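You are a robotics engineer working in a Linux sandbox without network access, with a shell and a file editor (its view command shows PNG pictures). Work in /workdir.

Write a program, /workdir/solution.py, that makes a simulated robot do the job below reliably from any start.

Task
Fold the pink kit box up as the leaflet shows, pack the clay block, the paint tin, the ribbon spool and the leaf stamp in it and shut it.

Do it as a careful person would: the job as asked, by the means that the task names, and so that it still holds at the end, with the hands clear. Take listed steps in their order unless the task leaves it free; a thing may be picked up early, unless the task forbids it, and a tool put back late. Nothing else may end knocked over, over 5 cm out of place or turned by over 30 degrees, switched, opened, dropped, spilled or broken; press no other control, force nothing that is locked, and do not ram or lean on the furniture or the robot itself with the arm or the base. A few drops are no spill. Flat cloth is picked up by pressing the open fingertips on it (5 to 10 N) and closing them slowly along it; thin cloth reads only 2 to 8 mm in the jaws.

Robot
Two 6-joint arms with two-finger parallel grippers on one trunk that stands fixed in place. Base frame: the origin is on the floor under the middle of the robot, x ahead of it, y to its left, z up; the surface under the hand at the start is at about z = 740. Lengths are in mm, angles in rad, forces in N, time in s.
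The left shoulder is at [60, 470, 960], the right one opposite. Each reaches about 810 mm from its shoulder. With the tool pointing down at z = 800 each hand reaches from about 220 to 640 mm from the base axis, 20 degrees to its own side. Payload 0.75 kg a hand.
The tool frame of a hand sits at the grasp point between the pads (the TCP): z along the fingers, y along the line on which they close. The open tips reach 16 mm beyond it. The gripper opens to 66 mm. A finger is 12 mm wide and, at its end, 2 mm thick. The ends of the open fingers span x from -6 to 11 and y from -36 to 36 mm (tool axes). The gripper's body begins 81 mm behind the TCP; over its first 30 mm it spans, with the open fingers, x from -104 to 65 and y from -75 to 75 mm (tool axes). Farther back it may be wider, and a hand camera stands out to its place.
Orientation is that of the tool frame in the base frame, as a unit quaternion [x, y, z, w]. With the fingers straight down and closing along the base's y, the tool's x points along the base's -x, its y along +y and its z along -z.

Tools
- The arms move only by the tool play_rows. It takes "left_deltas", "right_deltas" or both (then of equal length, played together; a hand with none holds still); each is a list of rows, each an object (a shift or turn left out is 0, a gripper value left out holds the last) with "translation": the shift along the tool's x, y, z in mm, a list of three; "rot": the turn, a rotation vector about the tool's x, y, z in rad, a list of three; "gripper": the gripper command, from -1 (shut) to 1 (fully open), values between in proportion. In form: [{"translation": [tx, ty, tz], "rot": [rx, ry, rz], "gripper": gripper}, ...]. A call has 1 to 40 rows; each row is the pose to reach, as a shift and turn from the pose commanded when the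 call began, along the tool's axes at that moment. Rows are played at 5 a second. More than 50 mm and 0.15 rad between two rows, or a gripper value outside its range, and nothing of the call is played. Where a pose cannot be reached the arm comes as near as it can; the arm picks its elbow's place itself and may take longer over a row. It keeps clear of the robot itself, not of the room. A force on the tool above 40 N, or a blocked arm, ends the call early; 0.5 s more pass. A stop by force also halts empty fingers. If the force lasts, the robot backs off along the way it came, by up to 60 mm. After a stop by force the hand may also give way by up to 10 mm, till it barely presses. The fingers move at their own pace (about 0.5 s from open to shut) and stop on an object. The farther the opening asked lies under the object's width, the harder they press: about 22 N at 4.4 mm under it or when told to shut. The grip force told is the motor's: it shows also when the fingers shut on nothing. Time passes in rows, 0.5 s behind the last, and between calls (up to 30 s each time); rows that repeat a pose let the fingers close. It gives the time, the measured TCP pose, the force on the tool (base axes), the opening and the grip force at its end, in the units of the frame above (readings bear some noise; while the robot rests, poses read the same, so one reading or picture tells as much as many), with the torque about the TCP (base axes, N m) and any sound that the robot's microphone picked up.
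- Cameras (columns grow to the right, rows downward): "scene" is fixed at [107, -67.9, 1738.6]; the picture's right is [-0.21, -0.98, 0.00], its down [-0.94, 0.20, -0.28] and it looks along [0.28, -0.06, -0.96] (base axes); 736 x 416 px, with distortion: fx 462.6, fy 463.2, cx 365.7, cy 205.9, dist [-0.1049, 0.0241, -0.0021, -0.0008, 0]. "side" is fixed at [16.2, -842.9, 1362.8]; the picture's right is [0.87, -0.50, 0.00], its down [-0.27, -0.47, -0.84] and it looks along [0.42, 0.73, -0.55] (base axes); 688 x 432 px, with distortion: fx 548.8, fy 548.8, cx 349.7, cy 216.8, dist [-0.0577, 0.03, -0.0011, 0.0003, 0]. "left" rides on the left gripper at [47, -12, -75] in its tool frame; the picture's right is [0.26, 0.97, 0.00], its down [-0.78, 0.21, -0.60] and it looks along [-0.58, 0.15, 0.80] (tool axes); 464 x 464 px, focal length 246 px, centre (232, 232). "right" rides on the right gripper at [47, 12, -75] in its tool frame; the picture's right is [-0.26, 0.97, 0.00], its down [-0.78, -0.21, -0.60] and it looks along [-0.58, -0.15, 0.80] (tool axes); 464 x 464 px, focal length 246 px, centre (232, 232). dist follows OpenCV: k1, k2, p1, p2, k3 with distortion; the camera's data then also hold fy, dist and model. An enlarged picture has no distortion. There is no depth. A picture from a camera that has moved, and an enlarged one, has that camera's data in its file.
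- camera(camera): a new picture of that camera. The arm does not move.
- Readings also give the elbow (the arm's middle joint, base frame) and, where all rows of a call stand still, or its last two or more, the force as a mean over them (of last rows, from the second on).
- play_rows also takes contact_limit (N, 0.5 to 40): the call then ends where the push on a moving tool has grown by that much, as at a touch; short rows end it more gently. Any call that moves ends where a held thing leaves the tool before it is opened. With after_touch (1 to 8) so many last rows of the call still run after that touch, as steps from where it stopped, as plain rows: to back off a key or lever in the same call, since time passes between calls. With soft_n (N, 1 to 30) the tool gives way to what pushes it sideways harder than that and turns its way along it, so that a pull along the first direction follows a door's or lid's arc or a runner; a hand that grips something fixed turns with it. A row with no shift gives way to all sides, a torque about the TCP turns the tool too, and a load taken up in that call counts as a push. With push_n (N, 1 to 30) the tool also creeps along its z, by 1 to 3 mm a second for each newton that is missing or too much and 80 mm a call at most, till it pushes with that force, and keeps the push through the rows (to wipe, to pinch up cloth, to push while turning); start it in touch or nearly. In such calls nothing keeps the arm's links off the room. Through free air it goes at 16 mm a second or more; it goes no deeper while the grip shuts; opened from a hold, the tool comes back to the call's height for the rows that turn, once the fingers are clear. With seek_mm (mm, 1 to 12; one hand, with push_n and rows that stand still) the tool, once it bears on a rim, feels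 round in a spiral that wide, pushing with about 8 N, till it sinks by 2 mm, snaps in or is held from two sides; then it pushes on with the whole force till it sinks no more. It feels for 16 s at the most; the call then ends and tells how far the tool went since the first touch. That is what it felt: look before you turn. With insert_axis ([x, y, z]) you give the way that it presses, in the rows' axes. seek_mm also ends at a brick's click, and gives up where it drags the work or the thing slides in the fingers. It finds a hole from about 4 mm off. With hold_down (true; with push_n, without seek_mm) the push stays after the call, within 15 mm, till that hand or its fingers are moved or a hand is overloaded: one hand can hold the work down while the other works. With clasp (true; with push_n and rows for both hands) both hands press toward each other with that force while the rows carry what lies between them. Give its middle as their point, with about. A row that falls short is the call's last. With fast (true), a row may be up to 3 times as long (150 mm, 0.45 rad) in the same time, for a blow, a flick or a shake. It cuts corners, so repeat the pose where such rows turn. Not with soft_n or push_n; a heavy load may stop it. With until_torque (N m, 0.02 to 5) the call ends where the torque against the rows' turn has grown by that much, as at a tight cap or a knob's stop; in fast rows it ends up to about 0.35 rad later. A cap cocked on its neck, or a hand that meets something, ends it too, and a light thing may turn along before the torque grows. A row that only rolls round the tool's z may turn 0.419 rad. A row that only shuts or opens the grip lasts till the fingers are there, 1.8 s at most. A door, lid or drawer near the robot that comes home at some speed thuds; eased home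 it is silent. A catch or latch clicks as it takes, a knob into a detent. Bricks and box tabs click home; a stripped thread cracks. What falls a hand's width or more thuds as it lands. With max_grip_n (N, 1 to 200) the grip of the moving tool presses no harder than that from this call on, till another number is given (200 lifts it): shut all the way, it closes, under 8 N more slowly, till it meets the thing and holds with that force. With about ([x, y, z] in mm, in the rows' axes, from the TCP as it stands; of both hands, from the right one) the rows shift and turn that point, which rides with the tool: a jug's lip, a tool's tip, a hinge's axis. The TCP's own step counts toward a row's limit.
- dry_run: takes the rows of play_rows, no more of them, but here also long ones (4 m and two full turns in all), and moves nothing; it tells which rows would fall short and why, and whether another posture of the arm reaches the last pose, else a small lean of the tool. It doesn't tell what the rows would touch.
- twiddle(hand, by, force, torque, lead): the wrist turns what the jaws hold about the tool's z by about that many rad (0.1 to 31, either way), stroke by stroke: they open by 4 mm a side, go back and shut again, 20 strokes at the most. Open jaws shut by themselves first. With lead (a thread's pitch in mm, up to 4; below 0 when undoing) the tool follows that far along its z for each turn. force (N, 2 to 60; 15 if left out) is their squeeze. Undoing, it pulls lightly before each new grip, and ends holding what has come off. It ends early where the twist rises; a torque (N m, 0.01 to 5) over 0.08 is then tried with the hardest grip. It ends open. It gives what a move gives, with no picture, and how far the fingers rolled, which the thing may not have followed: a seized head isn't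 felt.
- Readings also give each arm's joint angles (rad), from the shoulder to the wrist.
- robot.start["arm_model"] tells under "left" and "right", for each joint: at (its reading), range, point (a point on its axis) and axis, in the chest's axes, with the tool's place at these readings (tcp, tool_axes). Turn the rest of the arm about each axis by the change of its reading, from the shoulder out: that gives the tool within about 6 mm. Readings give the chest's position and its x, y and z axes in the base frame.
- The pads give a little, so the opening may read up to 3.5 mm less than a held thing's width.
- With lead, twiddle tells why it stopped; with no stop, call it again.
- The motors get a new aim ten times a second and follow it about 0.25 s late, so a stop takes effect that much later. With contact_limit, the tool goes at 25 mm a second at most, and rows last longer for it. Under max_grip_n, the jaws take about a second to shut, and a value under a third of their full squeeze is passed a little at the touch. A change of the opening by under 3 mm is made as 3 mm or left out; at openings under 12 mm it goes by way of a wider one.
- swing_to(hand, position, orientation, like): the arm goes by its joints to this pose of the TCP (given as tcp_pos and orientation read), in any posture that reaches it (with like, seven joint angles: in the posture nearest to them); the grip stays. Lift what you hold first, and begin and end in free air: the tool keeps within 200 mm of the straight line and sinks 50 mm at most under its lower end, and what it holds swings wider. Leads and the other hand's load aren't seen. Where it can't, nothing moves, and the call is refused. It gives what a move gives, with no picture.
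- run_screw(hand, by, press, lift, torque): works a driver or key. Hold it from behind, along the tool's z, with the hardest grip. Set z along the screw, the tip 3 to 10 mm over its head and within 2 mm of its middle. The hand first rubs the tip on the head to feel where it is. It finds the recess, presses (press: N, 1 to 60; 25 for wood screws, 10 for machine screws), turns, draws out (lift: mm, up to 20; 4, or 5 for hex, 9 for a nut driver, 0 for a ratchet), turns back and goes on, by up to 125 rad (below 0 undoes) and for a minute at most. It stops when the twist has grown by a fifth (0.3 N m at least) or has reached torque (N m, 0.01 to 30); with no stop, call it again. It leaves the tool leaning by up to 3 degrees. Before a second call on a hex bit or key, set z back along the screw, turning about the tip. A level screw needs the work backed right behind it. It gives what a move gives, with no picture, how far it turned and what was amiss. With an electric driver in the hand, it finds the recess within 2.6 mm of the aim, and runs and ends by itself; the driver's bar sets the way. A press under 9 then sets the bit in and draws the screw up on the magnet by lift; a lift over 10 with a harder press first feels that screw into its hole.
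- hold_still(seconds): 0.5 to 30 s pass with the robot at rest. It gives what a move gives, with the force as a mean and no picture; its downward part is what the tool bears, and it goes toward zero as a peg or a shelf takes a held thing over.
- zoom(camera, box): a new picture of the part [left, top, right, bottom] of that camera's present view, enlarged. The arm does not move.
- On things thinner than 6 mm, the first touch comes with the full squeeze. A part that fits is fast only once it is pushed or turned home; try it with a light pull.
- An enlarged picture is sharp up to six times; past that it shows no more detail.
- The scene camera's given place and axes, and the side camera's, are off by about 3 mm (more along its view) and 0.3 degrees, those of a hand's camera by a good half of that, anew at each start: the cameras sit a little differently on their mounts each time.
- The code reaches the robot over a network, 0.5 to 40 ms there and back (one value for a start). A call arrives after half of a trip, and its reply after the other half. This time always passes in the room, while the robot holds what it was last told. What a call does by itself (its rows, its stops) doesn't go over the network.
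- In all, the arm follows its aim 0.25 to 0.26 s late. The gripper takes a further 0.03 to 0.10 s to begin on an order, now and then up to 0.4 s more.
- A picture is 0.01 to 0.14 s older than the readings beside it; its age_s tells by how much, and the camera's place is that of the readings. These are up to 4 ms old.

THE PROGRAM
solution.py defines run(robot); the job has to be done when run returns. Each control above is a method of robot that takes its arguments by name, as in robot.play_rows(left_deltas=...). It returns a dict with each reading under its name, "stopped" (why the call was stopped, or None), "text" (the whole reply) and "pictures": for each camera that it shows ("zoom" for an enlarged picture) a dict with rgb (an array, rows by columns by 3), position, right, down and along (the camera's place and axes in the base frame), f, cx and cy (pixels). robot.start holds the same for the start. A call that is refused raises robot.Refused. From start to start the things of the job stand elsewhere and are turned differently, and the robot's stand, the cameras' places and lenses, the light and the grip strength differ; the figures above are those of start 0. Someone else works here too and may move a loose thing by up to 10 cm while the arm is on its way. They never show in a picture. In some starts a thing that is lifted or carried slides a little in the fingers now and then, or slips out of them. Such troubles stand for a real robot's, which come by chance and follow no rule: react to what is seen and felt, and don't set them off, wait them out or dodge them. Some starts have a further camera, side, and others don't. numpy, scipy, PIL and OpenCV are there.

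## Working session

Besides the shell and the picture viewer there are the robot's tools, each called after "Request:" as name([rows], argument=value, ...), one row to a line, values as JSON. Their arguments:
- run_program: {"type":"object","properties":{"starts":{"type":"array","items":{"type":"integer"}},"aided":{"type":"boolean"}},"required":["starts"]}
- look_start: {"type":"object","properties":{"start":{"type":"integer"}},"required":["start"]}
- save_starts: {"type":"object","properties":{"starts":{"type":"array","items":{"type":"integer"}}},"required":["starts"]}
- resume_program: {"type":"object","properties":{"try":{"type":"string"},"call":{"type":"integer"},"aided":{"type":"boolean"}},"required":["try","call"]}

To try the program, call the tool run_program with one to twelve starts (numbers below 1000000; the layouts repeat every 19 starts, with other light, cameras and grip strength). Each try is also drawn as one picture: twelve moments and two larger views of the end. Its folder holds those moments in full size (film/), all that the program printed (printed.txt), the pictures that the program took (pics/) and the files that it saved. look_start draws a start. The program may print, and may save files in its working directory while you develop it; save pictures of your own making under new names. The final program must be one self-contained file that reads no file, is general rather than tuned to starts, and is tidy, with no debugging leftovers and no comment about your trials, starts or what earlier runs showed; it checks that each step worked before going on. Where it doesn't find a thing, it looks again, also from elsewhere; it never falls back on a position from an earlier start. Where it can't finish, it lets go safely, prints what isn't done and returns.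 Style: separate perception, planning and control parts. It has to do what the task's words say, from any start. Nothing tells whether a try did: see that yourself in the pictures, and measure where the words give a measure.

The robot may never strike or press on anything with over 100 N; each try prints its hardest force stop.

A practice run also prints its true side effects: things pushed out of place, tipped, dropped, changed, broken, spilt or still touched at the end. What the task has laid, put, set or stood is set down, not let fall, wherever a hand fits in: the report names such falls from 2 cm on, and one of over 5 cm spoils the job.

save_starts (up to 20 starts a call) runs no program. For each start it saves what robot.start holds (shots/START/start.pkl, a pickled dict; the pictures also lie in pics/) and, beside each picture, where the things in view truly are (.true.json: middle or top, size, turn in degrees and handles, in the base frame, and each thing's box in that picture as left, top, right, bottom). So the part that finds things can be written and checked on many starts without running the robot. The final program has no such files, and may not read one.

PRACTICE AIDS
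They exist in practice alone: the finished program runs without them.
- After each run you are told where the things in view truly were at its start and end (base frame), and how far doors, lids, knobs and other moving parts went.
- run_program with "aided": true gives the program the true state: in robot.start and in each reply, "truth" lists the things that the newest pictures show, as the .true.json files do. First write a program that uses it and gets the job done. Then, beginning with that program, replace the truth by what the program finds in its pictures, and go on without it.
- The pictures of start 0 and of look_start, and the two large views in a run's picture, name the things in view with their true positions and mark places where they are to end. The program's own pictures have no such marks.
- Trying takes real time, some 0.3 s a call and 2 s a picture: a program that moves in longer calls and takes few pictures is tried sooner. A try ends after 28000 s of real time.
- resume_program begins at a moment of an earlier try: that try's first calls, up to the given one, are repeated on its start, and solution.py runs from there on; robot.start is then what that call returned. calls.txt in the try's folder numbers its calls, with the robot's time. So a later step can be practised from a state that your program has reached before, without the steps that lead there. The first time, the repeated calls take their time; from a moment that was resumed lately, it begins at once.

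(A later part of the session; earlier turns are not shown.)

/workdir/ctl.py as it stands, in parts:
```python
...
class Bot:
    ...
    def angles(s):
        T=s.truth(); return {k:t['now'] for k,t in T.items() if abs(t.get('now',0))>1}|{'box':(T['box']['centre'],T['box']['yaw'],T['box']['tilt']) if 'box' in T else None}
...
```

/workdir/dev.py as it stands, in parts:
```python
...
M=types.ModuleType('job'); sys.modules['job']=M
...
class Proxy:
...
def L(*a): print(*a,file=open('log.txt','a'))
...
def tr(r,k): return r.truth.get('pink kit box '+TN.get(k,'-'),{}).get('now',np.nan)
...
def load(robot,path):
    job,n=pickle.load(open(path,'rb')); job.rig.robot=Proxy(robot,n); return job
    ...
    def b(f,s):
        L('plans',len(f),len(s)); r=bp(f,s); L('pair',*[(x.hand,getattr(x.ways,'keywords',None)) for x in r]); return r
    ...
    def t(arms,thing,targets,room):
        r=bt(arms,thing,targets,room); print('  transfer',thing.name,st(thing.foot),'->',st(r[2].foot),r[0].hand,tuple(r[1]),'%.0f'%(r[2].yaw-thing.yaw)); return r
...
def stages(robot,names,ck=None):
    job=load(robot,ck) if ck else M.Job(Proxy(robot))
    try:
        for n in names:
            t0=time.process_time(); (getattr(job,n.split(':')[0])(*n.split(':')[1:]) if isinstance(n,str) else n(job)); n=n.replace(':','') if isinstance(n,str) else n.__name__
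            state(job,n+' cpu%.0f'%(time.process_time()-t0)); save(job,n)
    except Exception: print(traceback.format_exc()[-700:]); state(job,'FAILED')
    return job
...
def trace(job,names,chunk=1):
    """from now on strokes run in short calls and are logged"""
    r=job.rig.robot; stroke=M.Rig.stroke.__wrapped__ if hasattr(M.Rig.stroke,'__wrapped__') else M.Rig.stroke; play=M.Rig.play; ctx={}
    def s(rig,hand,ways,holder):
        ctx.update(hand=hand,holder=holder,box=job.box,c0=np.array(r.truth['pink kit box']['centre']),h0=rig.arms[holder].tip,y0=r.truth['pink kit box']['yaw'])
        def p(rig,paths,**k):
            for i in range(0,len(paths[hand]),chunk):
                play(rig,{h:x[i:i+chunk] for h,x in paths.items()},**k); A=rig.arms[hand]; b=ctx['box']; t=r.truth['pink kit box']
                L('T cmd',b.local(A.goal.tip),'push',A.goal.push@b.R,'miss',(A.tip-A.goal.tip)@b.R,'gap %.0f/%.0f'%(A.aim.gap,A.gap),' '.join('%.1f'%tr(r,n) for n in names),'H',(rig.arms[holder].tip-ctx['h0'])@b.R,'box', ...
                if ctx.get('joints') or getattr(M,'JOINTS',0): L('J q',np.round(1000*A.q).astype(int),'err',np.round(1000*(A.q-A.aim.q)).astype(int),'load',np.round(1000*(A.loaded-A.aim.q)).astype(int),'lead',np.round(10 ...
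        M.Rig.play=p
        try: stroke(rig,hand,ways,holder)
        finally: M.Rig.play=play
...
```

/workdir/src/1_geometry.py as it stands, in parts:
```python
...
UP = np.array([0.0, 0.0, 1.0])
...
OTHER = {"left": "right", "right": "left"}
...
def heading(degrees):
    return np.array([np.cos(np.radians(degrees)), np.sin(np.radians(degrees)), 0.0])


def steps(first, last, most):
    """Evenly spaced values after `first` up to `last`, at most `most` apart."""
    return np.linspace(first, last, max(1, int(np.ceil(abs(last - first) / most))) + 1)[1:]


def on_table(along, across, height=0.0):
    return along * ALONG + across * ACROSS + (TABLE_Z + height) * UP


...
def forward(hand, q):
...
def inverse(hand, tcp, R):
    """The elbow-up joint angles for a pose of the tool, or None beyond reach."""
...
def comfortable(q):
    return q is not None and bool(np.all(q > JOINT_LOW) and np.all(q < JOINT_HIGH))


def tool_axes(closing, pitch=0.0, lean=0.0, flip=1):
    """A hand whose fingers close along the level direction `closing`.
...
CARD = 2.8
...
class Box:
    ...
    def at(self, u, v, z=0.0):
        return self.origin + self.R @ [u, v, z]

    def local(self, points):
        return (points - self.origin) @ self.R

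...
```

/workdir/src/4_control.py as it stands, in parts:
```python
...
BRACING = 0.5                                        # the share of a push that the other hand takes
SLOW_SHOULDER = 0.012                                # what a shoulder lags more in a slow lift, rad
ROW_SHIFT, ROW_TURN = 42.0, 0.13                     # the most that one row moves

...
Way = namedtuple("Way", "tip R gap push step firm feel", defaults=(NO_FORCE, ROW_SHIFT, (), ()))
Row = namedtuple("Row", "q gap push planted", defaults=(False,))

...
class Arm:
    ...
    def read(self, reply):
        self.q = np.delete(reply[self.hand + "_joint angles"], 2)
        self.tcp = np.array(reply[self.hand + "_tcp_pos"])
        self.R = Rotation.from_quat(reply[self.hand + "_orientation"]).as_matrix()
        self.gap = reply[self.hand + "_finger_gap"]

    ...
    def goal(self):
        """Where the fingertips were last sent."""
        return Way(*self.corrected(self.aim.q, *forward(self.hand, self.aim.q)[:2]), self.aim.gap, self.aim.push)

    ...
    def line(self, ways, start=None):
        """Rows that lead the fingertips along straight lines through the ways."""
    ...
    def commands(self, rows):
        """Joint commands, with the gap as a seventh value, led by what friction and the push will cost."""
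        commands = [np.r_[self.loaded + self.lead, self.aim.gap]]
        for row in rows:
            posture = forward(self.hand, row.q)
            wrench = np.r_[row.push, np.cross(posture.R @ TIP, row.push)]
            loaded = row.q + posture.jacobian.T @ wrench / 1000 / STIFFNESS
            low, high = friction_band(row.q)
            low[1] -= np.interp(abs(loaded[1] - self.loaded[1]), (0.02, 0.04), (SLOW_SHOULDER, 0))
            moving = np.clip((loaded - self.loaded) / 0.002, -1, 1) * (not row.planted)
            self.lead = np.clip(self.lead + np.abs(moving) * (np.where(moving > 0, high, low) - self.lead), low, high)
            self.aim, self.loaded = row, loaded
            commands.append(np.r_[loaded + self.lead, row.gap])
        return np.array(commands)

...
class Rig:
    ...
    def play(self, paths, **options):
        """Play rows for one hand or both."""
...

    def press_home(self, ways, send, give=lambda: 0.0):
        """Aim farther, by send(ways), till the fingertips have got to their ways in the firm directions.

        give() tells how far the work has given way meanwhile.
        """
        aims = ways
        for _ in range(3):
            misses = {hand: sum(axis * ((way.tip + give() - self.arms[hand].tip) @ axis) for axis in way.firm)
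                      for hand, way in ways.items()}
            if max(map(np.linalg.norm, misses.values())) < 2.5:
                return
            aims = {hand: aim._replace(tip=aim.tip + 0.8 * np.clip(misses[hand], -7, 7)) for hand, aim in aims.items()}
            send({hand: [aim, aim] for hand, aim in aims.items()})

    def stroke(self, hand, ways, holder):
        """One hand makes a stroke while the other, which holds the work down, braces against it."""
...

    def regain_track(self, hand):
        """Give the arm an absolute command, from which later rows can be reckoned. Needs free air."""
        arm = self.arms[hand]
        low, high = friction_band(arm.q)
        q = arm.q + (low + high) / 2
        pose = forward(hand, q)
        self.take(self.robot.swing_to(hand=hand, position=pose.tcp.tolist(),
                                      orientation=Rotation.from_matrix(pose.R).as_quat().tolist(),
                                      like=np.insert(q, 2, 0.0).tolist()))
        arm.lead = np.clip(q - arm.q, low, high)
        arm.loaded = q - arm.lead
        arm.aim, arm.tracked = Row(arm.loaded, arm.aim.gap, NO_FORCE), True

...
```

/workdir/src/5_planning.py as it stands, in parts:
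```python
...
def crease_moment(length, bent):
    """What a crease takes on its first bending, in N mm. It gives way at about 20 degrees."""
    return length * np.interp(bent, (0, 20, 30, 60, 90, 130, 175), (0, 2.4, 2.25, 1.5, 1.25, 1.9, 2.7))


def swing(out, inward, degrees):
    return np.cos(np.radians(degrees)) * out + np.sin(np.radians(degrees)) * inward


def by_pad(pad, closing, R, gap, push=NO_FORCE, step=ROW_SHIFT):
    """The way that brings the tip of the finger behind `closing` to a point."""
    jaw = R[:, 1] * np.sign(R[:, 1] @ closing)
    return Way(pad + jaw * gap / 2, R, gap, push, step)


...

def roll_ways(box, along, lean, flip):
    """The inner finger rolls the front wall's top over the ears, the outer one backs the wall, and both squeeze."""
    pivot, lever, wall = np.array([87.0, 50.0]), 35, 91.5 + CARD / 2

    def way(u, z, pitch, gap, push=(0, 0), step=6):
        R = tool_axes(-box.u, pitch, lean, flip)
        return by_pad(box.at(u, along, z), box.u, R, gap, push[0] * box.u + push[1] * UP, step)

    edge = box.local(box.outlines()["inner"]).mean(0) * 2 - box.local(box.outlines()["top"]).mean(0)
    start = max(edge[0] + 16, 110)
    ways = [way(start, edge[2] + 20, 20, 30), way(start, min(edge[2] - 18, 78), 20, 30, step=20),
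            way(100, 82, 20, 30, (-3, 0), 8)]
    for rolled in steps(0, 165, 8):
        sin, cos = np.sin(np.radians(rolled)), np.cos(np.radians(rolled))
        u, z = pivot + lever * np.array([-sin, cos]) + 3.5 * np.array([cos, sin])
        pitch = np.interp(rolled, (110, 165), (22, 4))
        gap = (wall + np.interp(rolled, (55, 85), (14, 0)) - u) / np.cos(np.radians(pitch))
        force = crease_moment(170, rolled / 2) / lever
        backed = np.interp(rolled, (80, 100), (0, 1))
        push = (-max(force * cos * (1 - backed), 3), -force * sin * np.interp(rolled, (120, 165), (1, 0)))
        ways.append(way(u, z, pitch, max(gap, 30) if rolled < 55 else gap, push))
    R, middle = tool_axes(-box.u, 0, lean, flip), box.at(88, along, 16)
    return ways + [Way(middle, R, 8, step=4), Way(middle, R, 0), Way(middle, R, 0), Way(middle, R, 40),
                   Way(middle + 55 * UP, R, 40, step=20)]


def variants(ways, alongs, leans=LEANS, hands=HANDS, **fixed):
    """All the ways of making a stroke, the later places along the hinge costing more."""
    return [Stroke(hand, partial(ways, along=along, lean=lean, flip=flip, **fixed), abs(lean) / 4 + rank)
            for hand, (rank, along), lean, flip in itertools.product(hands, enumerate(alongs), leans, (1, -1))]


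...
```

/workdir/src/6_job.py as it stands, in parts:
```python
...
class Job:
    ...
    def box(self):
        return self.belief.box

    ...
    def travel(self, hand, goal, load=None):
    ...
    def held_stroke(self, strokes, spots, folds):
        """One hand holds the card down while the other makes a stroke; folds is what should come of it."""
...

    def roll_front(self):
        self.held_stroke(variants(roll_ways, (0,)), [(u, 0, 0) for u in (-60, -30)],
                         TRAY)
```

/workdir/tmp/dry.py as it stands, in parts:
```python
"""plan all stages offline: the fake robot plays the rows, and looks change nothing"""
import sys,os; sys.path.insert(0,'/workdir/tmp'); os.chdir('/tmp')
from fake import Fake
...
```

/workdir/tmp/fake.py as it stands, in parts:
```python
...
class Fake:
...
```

View /workdir/runs/033_start2/film.png

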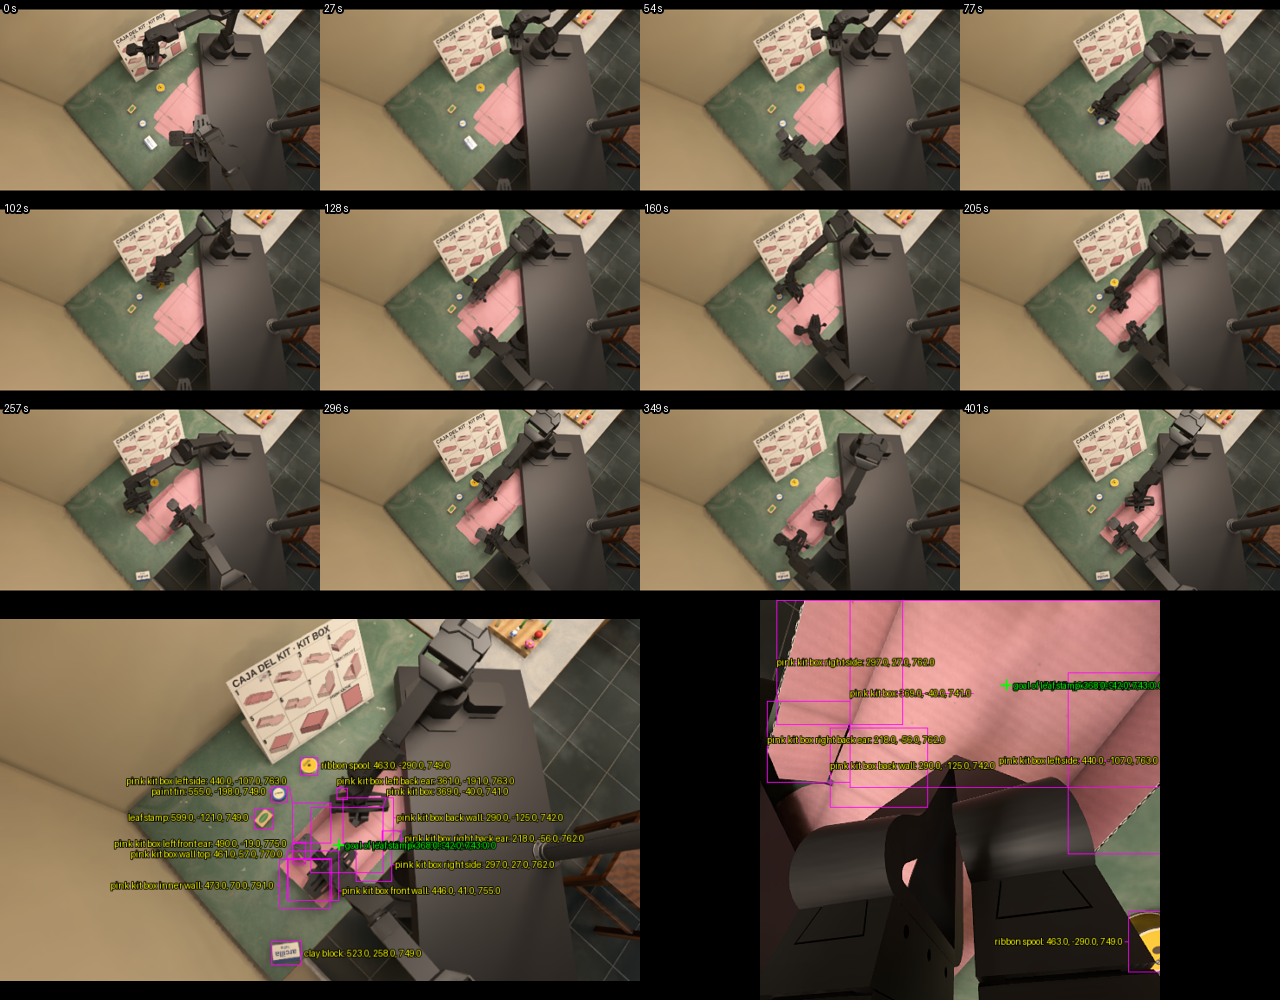

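```bash
cd /workdir
cat > solution.py <<'E'
exec(open('/workdir/dev.py').read())
def wiggle(job):
    out=[]
    def rec(tag):
        for h,A in job.arms.items(): out.append((tag,h,A.q.copy(),A.loaded+A.lead,A.loaded.copy()))
    for k,(pl,pr) in enumerate((((400,150,150),(60,430,150)),((430,270,110),(200,450,110)))):
        base={'left':on_table(*pl),'right':on_table(*pr)}
        R={'left':tool_axes(heading(45),0,-15),'right':tool_axes(heading(135),0,15)}
        for h in HANDS:
            best=None
            for c in range(0,360,45):
                for lean in (0,15,-15):
                    Rr=tool_axes(heading(c),0,lean); q=inverse(h,base[h]-Rr@TIP,Rr)
                    if comfortable(q):
                        sl=min((q-JOINT_LOW).min(),(JOINT_HIGH-q).min())
                        if best is None or sl>best[0]: best=(sl,Rr)
            job.travel(h,Way(base[h],best[1],OPEN))
        q0={h:job.arms[h].aim.q for h in HANDS}
        for step,n in ((0.008,2),(0.008,6),(0.03,2),(0.06,1)):
            cur=np.zeros(6)
            for d in (1,1,1,-1,-1,-1) if step*n<0.03 else (1,-1,-1,1):
                rows=[]
                for i in range(n):
                    cur=cur+d*step*np.array([1,-1,1,1,1,1])*np.array([.6,1,.8,1,1,1])
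                    rows.append(cur.copy())
                job.rig.play({h:[Row(q0[h]+r,OPEN,NO_FORCE) for r in rows] for h in HANDS})
                rec((k,step,n,d))
    pickle.dump(out,open('wig.pkl','wb'))
def run(robot):
    stages(robot,['survey',wiggle])
E
```

```text
(no output)
```

Request:
run_program(starts=[5,2,7,11])

```text
start 5: the program ran to its end; ended at 63 s after 45 calls; force stops 0; side effects: none; picture: runs/034_start5/film.png
truly, at the start (base frame, mm): pink kit box middle [331.0, -135.0, 741.0], turned 140.0 degrees; clay block middle [491.0, 110.0, 749.0], turned -37.0 degrees; pink kit box inside top [330.0, -136.0, 743.0], turned 140.0 degrees; paint tin middle [553.0, 53.0, 749.0], turned -134.0 degrees; ribbon spool middle [524.0, -193.0, 749.0], turned -118.0 degrees; leaf stamp middle [597.0, -105.0, 749.0], turned -106.0 degrees; pink kit box right front ear middle [323.0, 27.0, 741.0], turned to -0.0 degrees (shut 90.0, open 0.0); pink kit box inner wall middle [441.0, -5.0, 741.0], turned to 0.0 degrees (shut 90.0, open 0.0); pink kit box wall top middle [423.0, -26.0, 741.0], turned to -0.0 degrees (shut 90.0, open 0.0); pink kit box front wall middle [406.0, -46.0, 741.0], turned to -0.0 degrees (shut 90.0, open 0.0); pink kit box right side middle [246.0, -63.0, 741.0], turned to 0.0 degrees (shut 90.0, open 0.0); leaflet middle [489.0, -474.0, 873.0], turned -128.0 degrees; pink kit box left back ear middle [340.0, -294.0, 741.0], turned to 0.0 degrees (shut 90.0, open 0.0); pink kit box left side middle [415.0, -206.0, 741.0], turned to 0.0 degrees (shut 90.0, open 0.0); pink kit box left front ear middle [491.0, -117.0, 741.0], turned to -0.0 degrees (shut 90.0, open 0.0); pink kit box back wall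 middle [256.0, -223.0, 741.0], turned to -0.0 degrees (shut 90.0, open 0.0)
truly, at the end (base frame, mm): pink kit box middle [331.0, -135.0, 741.0], turned 140.0 degrees; clay block middle [491.0, 110.0, 749.0], turned -37.0 degrees; pink kit box inside top [330.0, -136.0, 743.0], turned 140.0 degrees; paint tin middle [553.0, 53.0, 749.0], turned -134.0 degrees; ribbon spool middle [524.0, -193.0, 749.0], turned -118.0 degrees; leaf stamp middle [597.0, -105.0, 749.0], turned -106.0 degrees; pink kit box left side middle [415.0, -206.0, 741.0], turned to 0.0 degrees (shut 90.0, open 0.0); pink kit box left front ear middle [491.0, -117.0, 741.0], turned to -0.0 degrees (shut 90.0, open 0.0); pink kit box inner wall middle [441.0, -5.0, 741.0], turned to 0.0 degrees (shut 90.0, open 0.0); pink kit box front wall middle [406.0, -46.0, 741.0], turned to -0.0 degrees (shut 90.0, open 0.0); pink kit box wall top middle [423.0, -26.0, 741.0], turned to -0.0 degrees (shut 90.0, open 0.0); pink kit box left back ear middle [340.0, -294.0, 741.0], turned to 0.0 degrees (shut 90.0, open 0.0); pink kit box right front ear middle [323.0, 27.0, 741.0], turned to -0.0 degrees (shut 90.0, open 0.0); pink kit box back wall middle [256.0, -223.0, 741.0], turned to -0.0 degrees (shut 90.0, open 0.0); pink kit box right side middle [246.0, -63.0, 741.0], turned to 0.0 degrees (shut 90.0, open 0.0); leaflet middle [489.0, -474.0, 873.0], turned -128.0 degrees
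truly, parts that move: pink kit box right front ear turns from 90 (shut) to 0 (open) degrees: -0 at the start, -0 to -0 on the way, -0 at the end; pink kit box inner wall turns from 90 (shut) to 0 (open) degrees: 0 at the start, 0 to 0 on the way, 0 at the end; pink kit box wall top turns from 90 (shut) to 0 (open) degrees: -0 at the start, -0 to -0 on the way, -0 at the end; pink kit box front wall turns from 90 (shut) to 0 (open) degrees: -0 at the start, -0 to -0 on the way, -0 at the end; pink kit box right side turns from 90 (shut) to 0 (open) degrees: 0 at the start, 0 to 0 on the way, 0 at the end; pink kit box left back ear turns from 90 (shut) to 0 (open) degrees: 0 at the start, 0 to 0 on the way, 0 at the end; pink kit box left side turns from 90 (shut) to 0 (open) degrees: 0 at the start, 0 to 0 on the way, 0 at the end; pink kit box left front ear turns from 90 (shut) to 0 (open) degrees: -0 at the start, -0 to -0 on the way, -0 at the end
survey cpu3 #5 t=6 box [139.9 319.9] 49.5  
wiggle cpu1 #45 t=63 box [139.9 319.9] 49.5

start 2: the program ran to its end; ended at 62 s after 45 calls; force stops 0; side effects: none; picture: runs/034_start2/film.png
truly, at the start (base frame, mm): pink kit box middle [280.0, -105.0, 741.0], turned 140.0 degrees; clay block middle [487.0, 77.0, 749.0], turned -51.0 degrees; pink kit box inside top [279.0, -106.0, 743.0], turned 140.0 degrees; paint tin middle [531.0, -36.0, 749.0], turned -168.0 degrees; ribbon spool middle [426.0, -257.0, 749.0], turned -105.0 degrees; leaf stamp middle [599.0, -121.0, 749.0], turned -129.0 degrees; leaflet middle [469.0, -500.0, 873.0], turned -143.0 degrees; pink kit box left side middle [364.0, -176.0, 741.0], turned to 0.0 degrees (shut 90.0, open 0.0); pink kit box left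 back ear middle [290.0, -264.0, 741.0], turned to 0.0 degrees (shut 90.0, open 0.0); pink kit box left front ear middle [440.0, -87.0, 741.0], turned to -0.0 degrees (shut 90.0, open 0.0); pink kit box right front ear middle [271.0, 56.0, 741.0], turned to -0.0 degrees (shut 90.0, open 0.0); pink kit box left lid wing middle [209.0, -345.0, 741.0], turned to 0.0 degrees (shut 90.0, open 0.0); pink kit box front wall middle [354.0, -16.0, 741.0], turned to -0.0 degrees (shut 90.0, open 0.0); pink kit box wall top middle [372.0, 4.0, 741.0], turned to -0.0 degrees (shut 90.0, open 0.0); pink kit box inner wall middle [390.0, 25.0, 741.0], turned to 0.0 degrees (shut 90.0, open 0.0); pink kit box right side middle [195.0, -33.0, 741.0], turned to 0.0 degrees (shut 90.0, open 0.0)
truly, at the end (base frame, mm): pink kit box middle [280.0, -105.0, 741.0], turned 140.0 degrees; clay block middle [487.0, 77.0, 749.0], turned -51.0 degrees; pink kit box inside top [279.0, -106.0, 743.0], turned 140.0 degrees; paint tin middle [531.0, -36.0, 749.0], turned -168.0 degrees; ribbon spool middle [426.0, -257.0, 749.0], turned -105.0 degrees; leaf stamp middle [599.0, -121.0, 749.0], turned -129.0 degrees; pink kit box left side middle [364.0, -176.0, 741.0], turned to 0.0 degrees (shut 90.0, open 0.0); pink kit box left front ear middle [440.0, -87.0, 741.0], turned to -0.0 degrees (shut 90.0, open 0.0); pink kit box inner wall middle [390.0, 25.0, 741.0], turned to 0.0 degrees (shut 90.0, open 0.0); pink kit box wall top middle [372.0, 4.0, 741.0], turned to -0.0 degrees (shut 90.0, open 0.0); pink kit box left back ear middle [290.0, -264.0, 741.0], turned to 0.0 degrees (shut 90.0, open 0.0); pink kit box front wall middle [354.0, -16.0, 741.0], turned to -0.0 degrees (shut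 90.0, open 0.0); pink kit box right front ear middle [271.0, 56.0, 741.0], turned to -0.0 degrees (shut 90.0, open 0.0); pink kit box back wall middle [205.0, -193.0, 741.0], turned to -0.0 degrees (shut 90.0, open 0.0); leaflet middle [469.0, -500.0, 873.0], turned -143.0 degrees; pink kit box left lid wing middle [209.0, -345.0, 741.0], turned to 0.0 degrees (shut 90.0, open 0.0)
truly, parts that move: pink kit box left side turns from 90 (shut) to 0 (open) degrees: 0 at the start, 0 to 0 on the way, 0 at the end; pink kit box left back ear turns from 90 (shut) to 0 (open) degrees: 0 at the start, 0 to 0 on the way, 0 at the end; pink kit box left front ear turns from 90 (shut) to 0 (open) degrees: -0 at the start, -0 to -0 on the way, -0 at the end; pink kit box right front ear turns from 90 (shut) to 0 (open) degrees: -0 at the start, -0 to -0 on the way, -0 at the end; pink kit box left lid wing turns from 90 (shut) to 0 (open) degrees: 0 at the start, 0 to 0 on the way, 0 at the end; pink kit box front wall turns from 90 (shut) to 0 (open) degrees: -0 at the start, -0 to -0 on the way, -0 at the end; pink kit box wall top turns from 90 (shut) to 0 (open) degrees: -0 at the start, -0 to -0 on the way, -0 at the end; pink kit box inner wall turns from 90 (shut) to 0 (open) degrees: 0 at the start, 0 to 0 on the way, 0 at the end
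survey cpu3 #5 t=6 box [117.  265.5] 49.5  
wiggle cpu1 #45 t=62 box [117.  265.5] 49.5

start 7: the program ran to its end; ended at 63 s after 45 calls; force stops 0; side effects: none; picture: runs/034_start7/film.png
truly, at the start (base frame, mm): pink kit box middle [286.0, -116.0, 741.0], turned 118.0 degrees; clay block middle [396.0, 90.0, 749.0], turned -16.0 degrees; pink kit box inside top [285.0, -117.0, 743.0], turned 118.0 degrees; paint tin middle [514.0, -10.0, 749.0], turned -152.0 degrees; ribbon spool middle [568.0, -139.0, 749.0], turned -172.0 degrees; leaf stamp middle [624.0, -59.0, 749.0], turned -100.0 degrees; pink kit box left side middle [338.0, -214.0, 741.0], turned to 0.0 degrees (shut 90.0, open 0.0); pink kit box left front ear middle [442.0, -159.0, 741.0], turned to -0.0 degrees (shut 90.0, open 0.0); pink kit box left back ear middle [236.0, -268.0, 741.0], turned to 0.0 degrees (shut 90.0, open 0.0); pink kit box front wall middle [389.0, -62.0, 741.0], turned to -0.0 degrees (shut 90.0, open 0.0); pink kit box wall top middle [413.0, -49.0, 741.0], turned to -0.0 degrees (shut 90.0, open 0.0); leaflet middle [577.0, -365.0, 873.0], turned -131.0 degrees; pink kit box inner wall middle [437.0, -37.0, 741.0], turned to 0.0 degrees (shut 90.0, open 0.0); pink kit box back wall middle [184.0, -170.0, 741.0], turned to -0.0 degrees (shut 90.0, open 0.0); pink kit box right side middle [235.0, -18.0, 741.0], turned to 0.0 degrees (shut 90.0, open 0.0); pink kit box right front ear middle [339.0, 37.0, 741.0], turned to -0.0 degrees (shut 90.0, open 0.0)
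truly, at the end (base frame, mm): pink kit box middle [286.0, -116.0, 741.0], turned 118.0 degrees; clay block middle [396.0, 90.0, 749.0], turned -16.0 degrees; pink kit box inside top [285.0, -117.0, 743.0], turned 118.0 degrees; paint tin middle [514.0, -10.0, 749.0], turned -152.0 degrees; ribbon spool middle [568.0, -139.0, 749.0], turned -172.0 degrees; leaf stamp middle [624.0, -59.0, 749.0], turned -100.0 degrees; pink kit box left front ear middle [442.0, -159.0, 741.0], turned to -0.0 degrees (shut 90.0, open 0.0); pink kit box left side middle [338.0, -214.0, 741.0], turned to 0.0 degrees (shut 90.0, open 0.0); pink kit box front wall middle [389.0, -62.0, 741.0], turned to -0.0 degrees (shut 90.0, open 0.0); pink kit box wall top middle [413.0, -49.0, 741.0], turned to -0.0 degrees (shut 90.0, open 0.0); pink kit box inner wall middle [437.0, -37.0, 741.0], turned to 0.0 degrees (shut 90.0, open 0.0); pink kit box right front ear middle [339.0, 37.0, 741.0], turned to -0.0 degrees (shut 90.0, open 0.0); leaflet middle [577.0, -365.0, 873.0], turned -131.0 degrees; pink kit box left back ear middle [236.0, -268.0, 741.0], turned to 0.0 degrees (shut 90.0, open 0.0); pink kit box right side middle [235.0, -18.0, 741.0], turned to 0.0 degrees (shut 90.0, open 0.0); pink kit box back wall middle [184.0, -170.0, 741.0], turned to -0.0 degrees (shut 90.0, open 0.0)
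truly, parts that move: pink kit box left side turns from 90 (shut) to 0 (open) degrees: 0 at the start, 0 to 0 on the way, 0 at the end; pink kit box left front ear turns from 90 (shut) to 0 (open) degrees: -0 at the start, -0 to -0 on the way, -0 at the end; pink kit box left back ear turns from 90 (shut) to 0 (open) degrees: 0 at the start, 0 to 0 on the way, 0 at the end; pink kit box front wall turns from 90 (shut) to 0 (open) degrees: -0 at the start, -0 to -0 on the way, -0 at the end; pink kit box wall top turns from 90 (shut) to 0 (open) degrees: -0 at the start, -0 to -0 on the way, -0 at the end; pink kit box inner wall turns from 90 (shut) to 0 (open) degrees: 0 at the start, 0 to 0 on the way, 0 at the end; pink kit box back wall turns from 90 (shut) to 0 (open) degrees: -0 at the start, -0 to -0 on the way, -0 at the end; pink kit box right side turns from 90 (shut) to 0 (open) degrees: 0 at the start, 0 to 0 on the way, 0 at the end
survey cpu3 #5 t=6 box [119.4 278.3] 28.0  
wiggle cpu1 #45 t=63 box [119.4 278.3] 28.0

start 11: the program ran to its end; ended at 62 s after 45 calls; force stops 0; side effects: none; picture: runs/034_start11/film.png
truly, at the start (base frame, mm): pink kit box middle [334.0, -234.0, 741.0], turned 155.0 degrees; clay block middle [505.0, 86.0, 749.0], turned -42.0 degrees; pink kit box inside top [333.0, -236.0, 743.0], turned 155.0 degrees; paint tin middle [425.0, 1.0, 749.0], turned -160.0 degrees; ribbon spool middle [527.0, -194.0, 749.0], turned -135.0 degrees; leaf stamp middle [558.0, -113.0, 749.0], turned -96.0 degrees; pink kit box inner wall middle [405.0, -80.0, 741.0], turned to 0.0 degrees (shut 90.0, open 0.0); leaflet middle [598.0, -358.0, 873.0], turned -130.0 degrees; pink kit box right front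 ear middle [283.0, -81.0, 741.0], turned to -0.0 degrees (shut 90.0, open 0.0); pink kit box wall top middle [394.0, -104.0, 741.0], turned to -0.0 degrees (shut 90.0, open 0.0); pink kit box front wall middle [382.0, -129.0, 741.0], turned to -0.0 degrees (shut 90.0, open 0.0); pink kit box left side middle [434.0, -281.0, 741.0], turned to 0.0 degrees (shut 90.0, open 0.0); pink kit box left back ear middle [385.0, -385.0, 741.0], turned to 0.0 degrees (shut 90.0, open 0.0); pink kit box back wall middle [285.0, -339.0, 741.0], turned to -0.0 degrees (shut 90.0, open 0.0); pink kit box left lid wing middle [328.0, -485.0, 741.0], turned to 0.0 degrees (shut 90.0, open 0.0); pink kit box left front ear middle [483.0, -174.0, 741.0], turned to -0.0 degrees (shut 90.0, open 0.0)
truly, at the end (base frame, mm): pink kit box middle [334.0, -234.0, 741.0], turned 155.0 degrees; clay block middle [505.0, 86.0, 749.0], turned -42.0 degrees; pink kit box inside top [333.0, -236.0, 743.0], turned 155.0 degrees; paint tin middle [425.0, 1.0, 749.0], turned -160.0 degrees; ribbon spool middle [527.0, -194.0, 749.0], turned -135.0 degrees; leaf stamp middle [558.0, -113.0, 749.0], turned -96.0 degrees; pink kit box left front ear middle [483.0, -174.0, 741.0], turned to -0.0 degrees (shut 90.0, open 0.0); pink kit box front wall middle [382.0, -129.0, 741.0], turned to -0.0 degrees (shut 90.0, open 0.0); pink kit box left side middle [434.0, -281.0, 741.0], turned to 0.0 degrees (shut 90.0, open 0.0); pink kit box wall top middle [394.0, -104.0, 741.0], turned to -0.0 degrees (shut 90.0, open 0.0); pink kit box inner wall middle [405.0, -80.0, 741.0], turned to 0.0 degrees (shut 90.0, open 0.0); leaflet middle [598.0, -358.0, 873.0], turned -130.0 degrees; pink kit box right front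 ear middle [283.0, -81.0, 741.0], turned to -0.0 degrees (shut 90.0, open 0.0); pink kit box left back ear middle [385.0, -385.0, 741.0], turned to 0.0 degrees (shut 90.0, open 0.0); pink kit box right side middle [233.0, -188.0, 741.0], turned to 0.0 degrees (shut 90.0, open 0.0); pink kit box back wall middle [285.0, -339.0, 741.0], turned to -0.0 degrees (shut 90.0, open 0.0)
truly, parts that move: pink kit box inner wall turns from 90 (shut) to 0 (open) degrees: 0 at the start, 0 to 0 on the way, 0 at the end; pink kit box right front ear turns from 90 (shut) to 0 (open) degrees: -0 at the start, -0 to -0 on the way, -0 at the end; pink kit box wall top turns from 90 (shut) to 0 (open) degrees: -0 at the start, -0 to -0 on the way, -0 at the end; pink kit box front wall turns from 90 (shut) to 0 (open) degrees: -0 at the start, -0 to -0 on the way, -0 at the end; pink kit box left side turns from 90 (shut) to 0 (open) degrees: 0 at the start, 0 to 0 on the way, 0 at the end; pink kit box left back ear turns from 90 (shut) to 0 (open) degrees: 0 at the start, 0 to 0 on the way, 0 at the end; pink kit box back wall turns from 90 (shut) to 0 (open) degrees: -0 at the start, -0 to -0 on the way, -0 at the end; pink kit box left lid wing turns from 90 (shut) to 0 (open) degrees: 0 at the start, 0 to 0 on the way, 0 at the end
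survey cpu3 #5 t=6 box [ 71.8 405.9] 65.2  
wiggle cpu1 #45 t=62 box [ 71.8 405.9] 65.2
```

```bash
cd /workdir && cat > tmp/wig.py <<'E'
import pickle,numpy as np,collections
np.set_printoptions(precision=0,suppress=True,linewidth=200)
for h in ('left','right'):
  for k in (0,1):
    print(h,'pose',k)
    for s in (5,2,7,11):
        D=pickle.load(open(f'/workdir/runs/034_start{s}/wig.pkl','rb'))
        G=collections.defaultdict(list)
        for tag,hh,q,cmd,loaded in D:
            if hh==h and tag[0]==k: G[tag[1:]].append(1000*(cmd-q))
        # d=+1: joints 1,3,4,5,6 forth, joint 2 back
        def f(key): return np.mean(G[key][1:] if key[1]==2 and key[0]<0.01 else G[key],0)
        print(' s%-2d'%s,' | '.join('%s/%s'%(' '.join('%3.0f'%x for x in f((st,n,1))),' '.join('%3.0f'%x for x in f((st,n,-1)))) for st,n in ((0.008,2),(0.008,6),(0.06,1))))
E
python3 tmp/wig.py
```

```text
left pose 0
 s5    2 -42   2   7   7   2/ -3  -3 -15  -1  -5  -4 |   2 -43   3   4   4   5/ -2  -1 -16  -3  -1  -4 |   4 -45   2   4  12   6/ -4  -7  -9  -3  -7  -4
 s2    1 -39   2   7   4   2/ -5  -6 -11   0  -6  -8 |   1 -38   1   8   2   0/ -1  -5 -14  -3  -1  -0 |   1 -37   3   8   4   1/ -6   2 -20  -2  -6  -6
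 s7    1 -41   4   6   3   3/ -2  -4 -15  -3  -4  -2 |   1 -39   0   6   6   1/ -1  -4 -15  -5  -4   1 |  -0 -39  -1   7  11   1/ -7   2 -21  -4  -3  -6
 s11   2 -40  -0   6   5   1/ -4  -7 -10   1  -7  -6 |   2 -38  -1   6   6   5/ -4  -4 -15  -0  -1  -6 |  -4 -40  -2   7   9  -1/ -6   2 -29  -4   5  -5
left pose 1
 s5    4 -52   6   3  -2   4/ -1  -5 -12  -6  -6   1 |   1 -50   0   5   3   1/ -3  -5 -12  -3 -11  -3 |   2 -53   8   4   2   6/ -3  -4 -17  -6  -5  -1
 s2    2 -47   5   4  -0   3/ -1 -11  -6  -2  -9  -2 |   4 -47   5   5   1   5/ -2  -7 -15  -2  -7  -3 |   3 -58  17   5  -3   5/ -2 -13  -3  -1 -14  -4
 s7    1 -49   1   7   6   3/ -1  -6 -10  -6  -5   2 |   2 -51   4   4   4   2/ -4  -7 -11   2  -9  -8 |   1 -52   8   5   1   3/ -5  -6 -11  -2 -10  -7
 s11   1 -50   2   4   2   1/ -2  -8 -11  -1 -11  -3 |   2 -50   4   5   2   5/ -2  -8 -11  -5  -9  -0 |   4 -47  -1   5   8   6/  0 -10 -15  -4  -4   1
right pose 0
 s5    3 -34   0   2   9   3/ -5   2 -17  -0  -1  -3 |   2 -35   4   8   7   1/ -2  -1 -14  -3  -6  -2 |   3 -36  -1   3  10   9/ -3   6 -23  -2  -4  -0
 s2   -2 -36   2   5   7  -0/ -2  -2 -16   1  -2  -1 |   4 -32  -1   3   6   7/ -1  -1 -17  -6  -5  -0 |   7 -38   4   6   4  10/ -1   3 -24  -5  -0   0
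 s7    2 -32  -1  -0   5   2/ -4  -2 -13  -3   0  -2 |   3 -31  -2   5   6   6/ -4  -2 -14  -3  -6  -2 |   5 -40   5   5   5   7/ -0   4 -19  -2  -6  -3
 s11   3 -34   0   6   3   4/ -5   1 -13  -2  -4  -4 |   2 -36   1   3   5   4/ -4  -0 -13  -1  -5  -1 |   6 -36  -1   5   4  10/  2   3 -19  -2  -3   4
right pose 1
 s5    4 -46   0   2  10   6/ -2  -5 -12  -5  -8  -2 |   3 -44   2   1   4   3/ -3  -5 -14  -2  -6  -3 |   3 -43  -6   6  14   3/ -4  -1 -19  -7  -7  -2
 s2    2 -44   4  -1   2   9/ -3  -6 -12  -5  -5  -3 |   2 -43  -3   3   8   3/ -5  -4 -13  -1  -8  -7 |   7 -45   5   1   1  10/ -1  -8  -9  -6  -8  -2
 s7    5 -46   2  -3   4   9/ -3  -7 -12  -6  -2  -0 |   3 -41  -2   2   4   2/ -2  -9  -8  -7  -9   1 |   2 -47   5   4   2   4/ -3  -3 -13  -8  -5  -3
 s11   4 -46   3  -1   3   3/ -2  -4 -13  -4  -7  -2 |   3 -47   1   2   8   2/ -3  -3 -14  -4  -5  -0 |   3 -47   1   1   8   6/ -4  -2 -16  -4  -3  -7
```

```bash
cd /workdir && python3 - <<'E'
import re
p='src/4_control.py'; s=open(p).read()
s=s.replace("SLOW_SHOULDER = 0.012                                # what a shoulder lags more in a slow lift, rad",
"LOADED_SHOULDER = 0.012                              # what a shoulder lags more as it lifts under load, rad")
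s=s.replace("low[1] -= np.interp(abs(loaded[1] - self.loaded[1]), (0.02, 0.04), (SLOW_SHOULDER, 0))","low[1] -= np.interp(np.linalg.norm(row.push), (0, 9), (0, LOADED_SHOULDER))")
a=s.index("    def press_home("); b=s.index("    def regain_track")
s=s[:a]+'''    def stroke(self, hand, ways, holder=None):
        """One hand makes a stroke while the other, if it holds the work down, braces against it.

        The hand aims beyond its firm ways by as much as it takes to get there.
        """
        arm, bracing = self.arms[hand], self.arms[holder or OTHER[hand]]
        hold, held_at = bracing.aim._replace(push=bracing.aim.push * UP, planted=True), bracing.tip
        lead, beyond = np.zeros(3), np.zeros(3)

        def send(path):
            rows = arm.line([way._replace(tip=way.tip + beyond + lead * bool(way.firm)) for way in path])
            holding = [hold._replace(push=hold.push - BRACING * row.push * [1, 1, 0]) for row in rows]
            self.play({hand: rows, holder: holding} if holder else {hand: rows})

        while ways:
            count = next((i + 1 for i, way in enumerate(ways) if way.firm or way.feel), len(ways))
            path, last, ways = ways[:count], ways[count - 1], ways[count:]
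            lead = lead * (count == 1)
            for _ in range(3):
                send(path)
                miss = last.tip + beyond + (bracing.tip - held_at) * [1, 1, 0] - arm.tip
                miss = sum((axis * (miss @ axis) for axis in last.firm), np.zeros(3))
                lead, path = np.clip(lead + 0.6 * np.clip(miss, -8, 8), -MOST_LEAD, MOST_LEAD), [last]
                if np.linalg.norm(miss) < (4 if ways and ways[0].firm else 2.5):
                    break
            for direction in last.feel:
                beyond, held_at = direction * np.clip((arm.tip - last.tip) @ direction, 0, 7), bracing.tip

'''+s[b:]
s=s.replace("ROW_SHIFT, ROW_TURN = 42.0, 0.13 ","MOST_LEAD = 15.0                                     # how far a hand aims beyond its way at the most\nROW_SHIFT, ROW_TURN = 42.0, 0.13 ")
s=s.replace("Row = namedtuple(","EVERY_WAY = tuple(np.eye(3))\nRow = namedtuple(")
open(p,'w').write(s)

p='src/5_planning.py'; s=open(p).read()
a=s.index("def roll_ways("); b=s.index("def variants(")
s=s[:a]+'''def inner_wall(box, along, front, rolled):
    """The inner wall's hinge and the way out of it, for these bends of the front wall and of its two upper creases."""
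    hinge = box.at(91.5, along, CARD / 2) + 48.5 * swing(box.u, UP, front) + 7 * swing(box.u, UP, front + rolled / 2)
    return hinge, swing(box.u, UP, front + rolled)


def crease_ways(box, along, lean, flip):
    """The fingers take the inner wall and bend it against the front wall, which softens the creases between them."""
    def way(front, rolled, gap, out=7.0, step=8, loaded=0):
        hinge, outward = inner_wall(box, along, front, rolled)
        push = loaded * swing(box.u, UP, front - 90) * crease_moment(170, rolled) / 48.5
        return Way(hinge + out * outward, tool_axes(-box.u, 90 - front - rolled, lean, flip), gap, push, step,
                   EVERY_WAY * loaded)

    front, rolled = box.angles["front"], box.angles["top"] + box.angles["inner"]
    ways = [way(front, rolled, 36, 66), way(front, rolled, 36, step=15), way(front, rolled, 0), way(front, rolled, 0)]
    ways += [way(np.interp(bent, (40, 100), (front, 20)), bent, 0, loaded=1) for bent in steps(rolled, 100, 14)]
    return ways + [way(38, 50, 0), way(38, 50, 30), way(38, 50, 30), way(38, 50, 30, 68, 20)]


def roll_ways(box, along, lean, flip):
    """The inner finger rolls the front wall's top over the ears, the outer one backs the wall, and both squeeze."""
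    lever, wall = 33, 91.5 + CARD / 2

    def way(front, rolled, off=0.0, force=0.0, step=7):
        hinge, outward = inner_wall(box, along, front, rolled)
        normal = swing(box.u, UP, front + rolled + 90)
        pad = hinge + lever * outward - (3 + off) * normal
        pitch = np.interp(rolled, (110, 165), (20, 4))
        gap = (wall + np.interp(rolled, (70, 100), (12, 0)) - box.local(pad)[0]) / np.cos(np.radians(pitch))
        push = force * (normal if rolled < 95 else normal * UP)
        return by_pad(pad, box.u, tool_axes(-box.u, pitch, lean, flip), max(gap, 30) if rolled < 70 else gap, push, step)

    front, rolled = box.angles["front"], box.angles["top"] + box.angles["inner"]
    beside = way(front, rolled, 14, step=20)
    ways = [beside._replace(tip=beside.tip + 35 * UP), beside]
    ways += [way(bent, np.interp(bent, (front, 90), (rolled, 62)), 0, 3)._replace(firm=EVERY_WAY) for bent in steps(front, 90, 9)]
    ways += [way(90, bent, 0, 7)._replace(firm=EVERY_WAY) for bent in steps(62, 165, 11)]
    R, middle = tool_axes(-box.u, 0, lean, flip), box.at(88, along, 18)
    return ways + [Way(middle, R, 8, step=4, firm=EVERY_WAY), Way(middle, R, 0), Way(middle, R, 0), Way(middle, R, 0),
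                   Way(middle, R, 40), Way(middle + 55 * UP, R, 40, step=20)]


'''+s[b:]
open(p,'w').write(s)

p='src/6_job.py'; s=open(p).read()
s=s.replace("    def roll_front(self):",'''    def crease_front(self):
        self.held_stroke(variants(crease_ways, (0,)), [(u, 0, 0) for u in (-60, -30, 0)], {"front": 42, "top": 22, "inner": 22})

    def roll_front(self):''')
open(p,'w').write(s)

p='dev.py'; s=open(p).read()
s=s.replace("def s(rig,hand,ways,holder):","def s(rig,hand,ways,holder_=None):\n        holder=holder_ or OTHER[hand]").replace("try: stroke(rig,hand,ways,holder)","try: stroke(rig,hand,ways,holder_)")
s=s.replace("""'H',(rig.arms[holder].tip-ctx['h0'])@b.R,'box',(t['centre']-ctx['c0'])@b.R,""","""'box',np.round((t['centre']-ctx['c0'])@b.R).astype(int),""").replace("""L('T cmd',b.local(A.goal.tip),'push',A.goal.push@b.R,'miss',(A.tip-A.goal.tip)@b.R,""","""I=lambda v:','.join('%d'%round(x) for x in v); L('T at',I(b.local(A.tip)),'push',I(A.goal.push@b.R),'lag',I((A.goal.tip-A.tip)@b.R),""").replace("' '.join('%.1f'%tr(r,n) for n in names),'box',np.round((t['centre']-ctx['c0'])@b.R).astype(int),","'|',' '.join('%.0f'%tr(r,n) for n in names),'| box',I((t['centre']-ctx['c0'])@b.R),")
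open(p,'w').write(s)
E
cat > tmp/dryck.py <<'E'
"""plan stages offline from a checkpoint: dryck.py ck stages"""
import sys,os; sys.path.insert(0,'/workdir/tmp'); ck=os.path.abspath(sys.argv[1]); os.chdir('/tmp')
from fake import Fake
exec(open('/workdir/dev.py').read())
f=Fake(2); open('log.txt','w')
def look(s,cam): s.box_known=True; return None,True
M.GAP_SLACK=99; M.Job.look=look; M.Job.note_things=lambda *a:None
M.find_thing=lambda v,n,*a:(J[0].things[n],1); J=[]
def put(job):
    J.append(job)
    for h,A in job.arms.items(): f.q[h]=A.q.copy(); f.cmd[h]=A.loaded+A.lead
    if len(sys.argv)>3: exec(sys.argv[3])
stages(f,[put]+sys.argv[2].split(','),ck)
E
cat tmp/fake.py
```

```text
"""kinematic stand-in for the robot: catches coding slips before a real try"""
import sys,pickle,json,glob,runpy,numpy as np
from scipy.spatial.transform import Rotation as Rot
G={}; exec(open('/workdir/src/1_geometry.py').read(),G)
class Fake:
    class Refused(Exception): pass
    def __init__(s,i):
        s.start=pickle.load(open(f'/workdir/shots/{i}/start.pkl','rb')); T={}
        for f in glob.glob(f'/workdir/shots/{i}/pics/*.true.json'):
            for t in json.load(open(f))['things']: T[t['name']]=t
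        s.start['truth']=list(T.values()); s.t=0; s.calls=0
        s.cmd={h:(np.array(s.start[h+'_tcp_pos']),Rot.from_quat(s.start[h+'_orientation']).as_matrix()) for h in('left','right')}; s.gap={'left':66,'right':66}
    def reply(s):
        r=dict(stopped=None,text='',time=s.t,truth=s.start['truth']); s.calls+=1
        for h,(P,R) in s.cmd.items():
            q=G['inverse'](h,P,R); q=q-np.array([0,-.025,-.006,0,0,0]); p=G['forward'](h,q)
            r.update({h+'_tcp_pos':p.tcp,h+'_orientation':Rot.from_matrix(p.R).as_quat(),h+'_joint angles':np.insert(q,2,0),h+'_finger_gap':s.gap[h],h+'_wrist_force':[0,0,0]})
        return r
    def play_rows(s,**k):
        for h in('left','right'):
            rows=k.get(h+'_deltas')
            if not rows: continue
            assert len(rows)<=40; P0,R0=prev=s.cmd[h]; n=len(rows)
            for r in rows:
                P=P0+R0@r['translation']; R=R0@Rot.from_rotvec(r['rot']).as_matrix()
                assert np.linalg.norm(P-prev[0])<50 and Rot.from_matrix(prev[1].T@R).magnitude()<.15,'step'
                prev=(P,R); s.gap[h]=(r['gripper']+1)*33 if 'max_grip_n' not in k else 48
            s.cmd[h]=prev
        s.t+=n*.2+.5; return s.reply()
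    def swing_to(s,hand,position,orientation,like): s.cmd[hand]=(np.array(position),Rot.from_quat(orientation).as_matrix()); s.t+=1; return s.reply()
    def hold_still(s,seconds): return s.reply()
    def camera(s,camera): return dict(pictures={camera:s.start['pictures'][camera]},truth=s.start['truth'])
    def zoom(s,camera,box): return dict(pictures={'zoom':s.start['pictures'][camera]},truth=s.start['truth'])
if __name__=='__main__':
    import os; os.chdir('/tmp'); f=Fake(int(sys.argv[1])); runpy.run_path('/workdir/solution.py')['run'](f); print('time',f.t,'calls',f.calls)
```

```bash
cd /workdir && python3 - <<'E'
p='tmp/dryck.py'; s=open(p).read()
s=s.replace("f.q[h]=A.q.copy(); f.cmd[h]=A.loaded+A.lead","P=forward(h,A.loaded+A.lead); f.cmd[h]=(P.tcp,P.R)")
open(p,'w').write(s)
E
python3 tmp/dryck.py runs/033_start2/ck_raise_front.pkl crease_front,roll_front; grep 'plans\|pair' /tmp/log.txt
cat > solution.py <<'E'
exec(open('/workdir/dev.py').read())
def t(job): trace(job,['front','top','inner','side-','side+','front ear-','front ear+'],3)
def run(robot):
    stages(robot,[t,'crease_front','roll_front'],'/workdir/runs/033_start2/ck_raise_front.pkl')
E
```

```text
put cpu0 #246 t=0 box [226.9 289. ] 46.3 err [84.8 61.1 -3.7] front=44/-0 inner=2/0 side+=62/0 side-=63/0 frontE+=69/-0 frontE-=58/-0
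crease_front cpu1 #272 t=34 box [226.9 289. ] 46.3 err [84.8 61.1 -3.7] front=42/-0 top=22/-0 inner=22/0 side+=62/0 side-=63/0 frontE+=69/-0 frontE-=58/-0
roll_front cpu1 #327 t=84 box [226.9 289. ] 46.3 err [84.8 61.1 -3.7] front=90/-0 top=90/-0 inner=90/0 side+=88/0 side-=88/0 frontE+=90/-0 frontE-=90/-0
plans 3 247
pair ('left', {'along': 0, 'lean': 20, 'flip': -1}) ('right', {'spot': [-60, 0], 'closing': 135, 'pitch': 0, 'lean': -20, 'flip': -1})
plans 4 135
pair ('left', {'along': 0, 'lean': 20, 'flip': -1}) ('right', {'spot': [-60, 0], 'closing': 135, 'pitch': 0, 'lean': -20, 'flip': -1})
```

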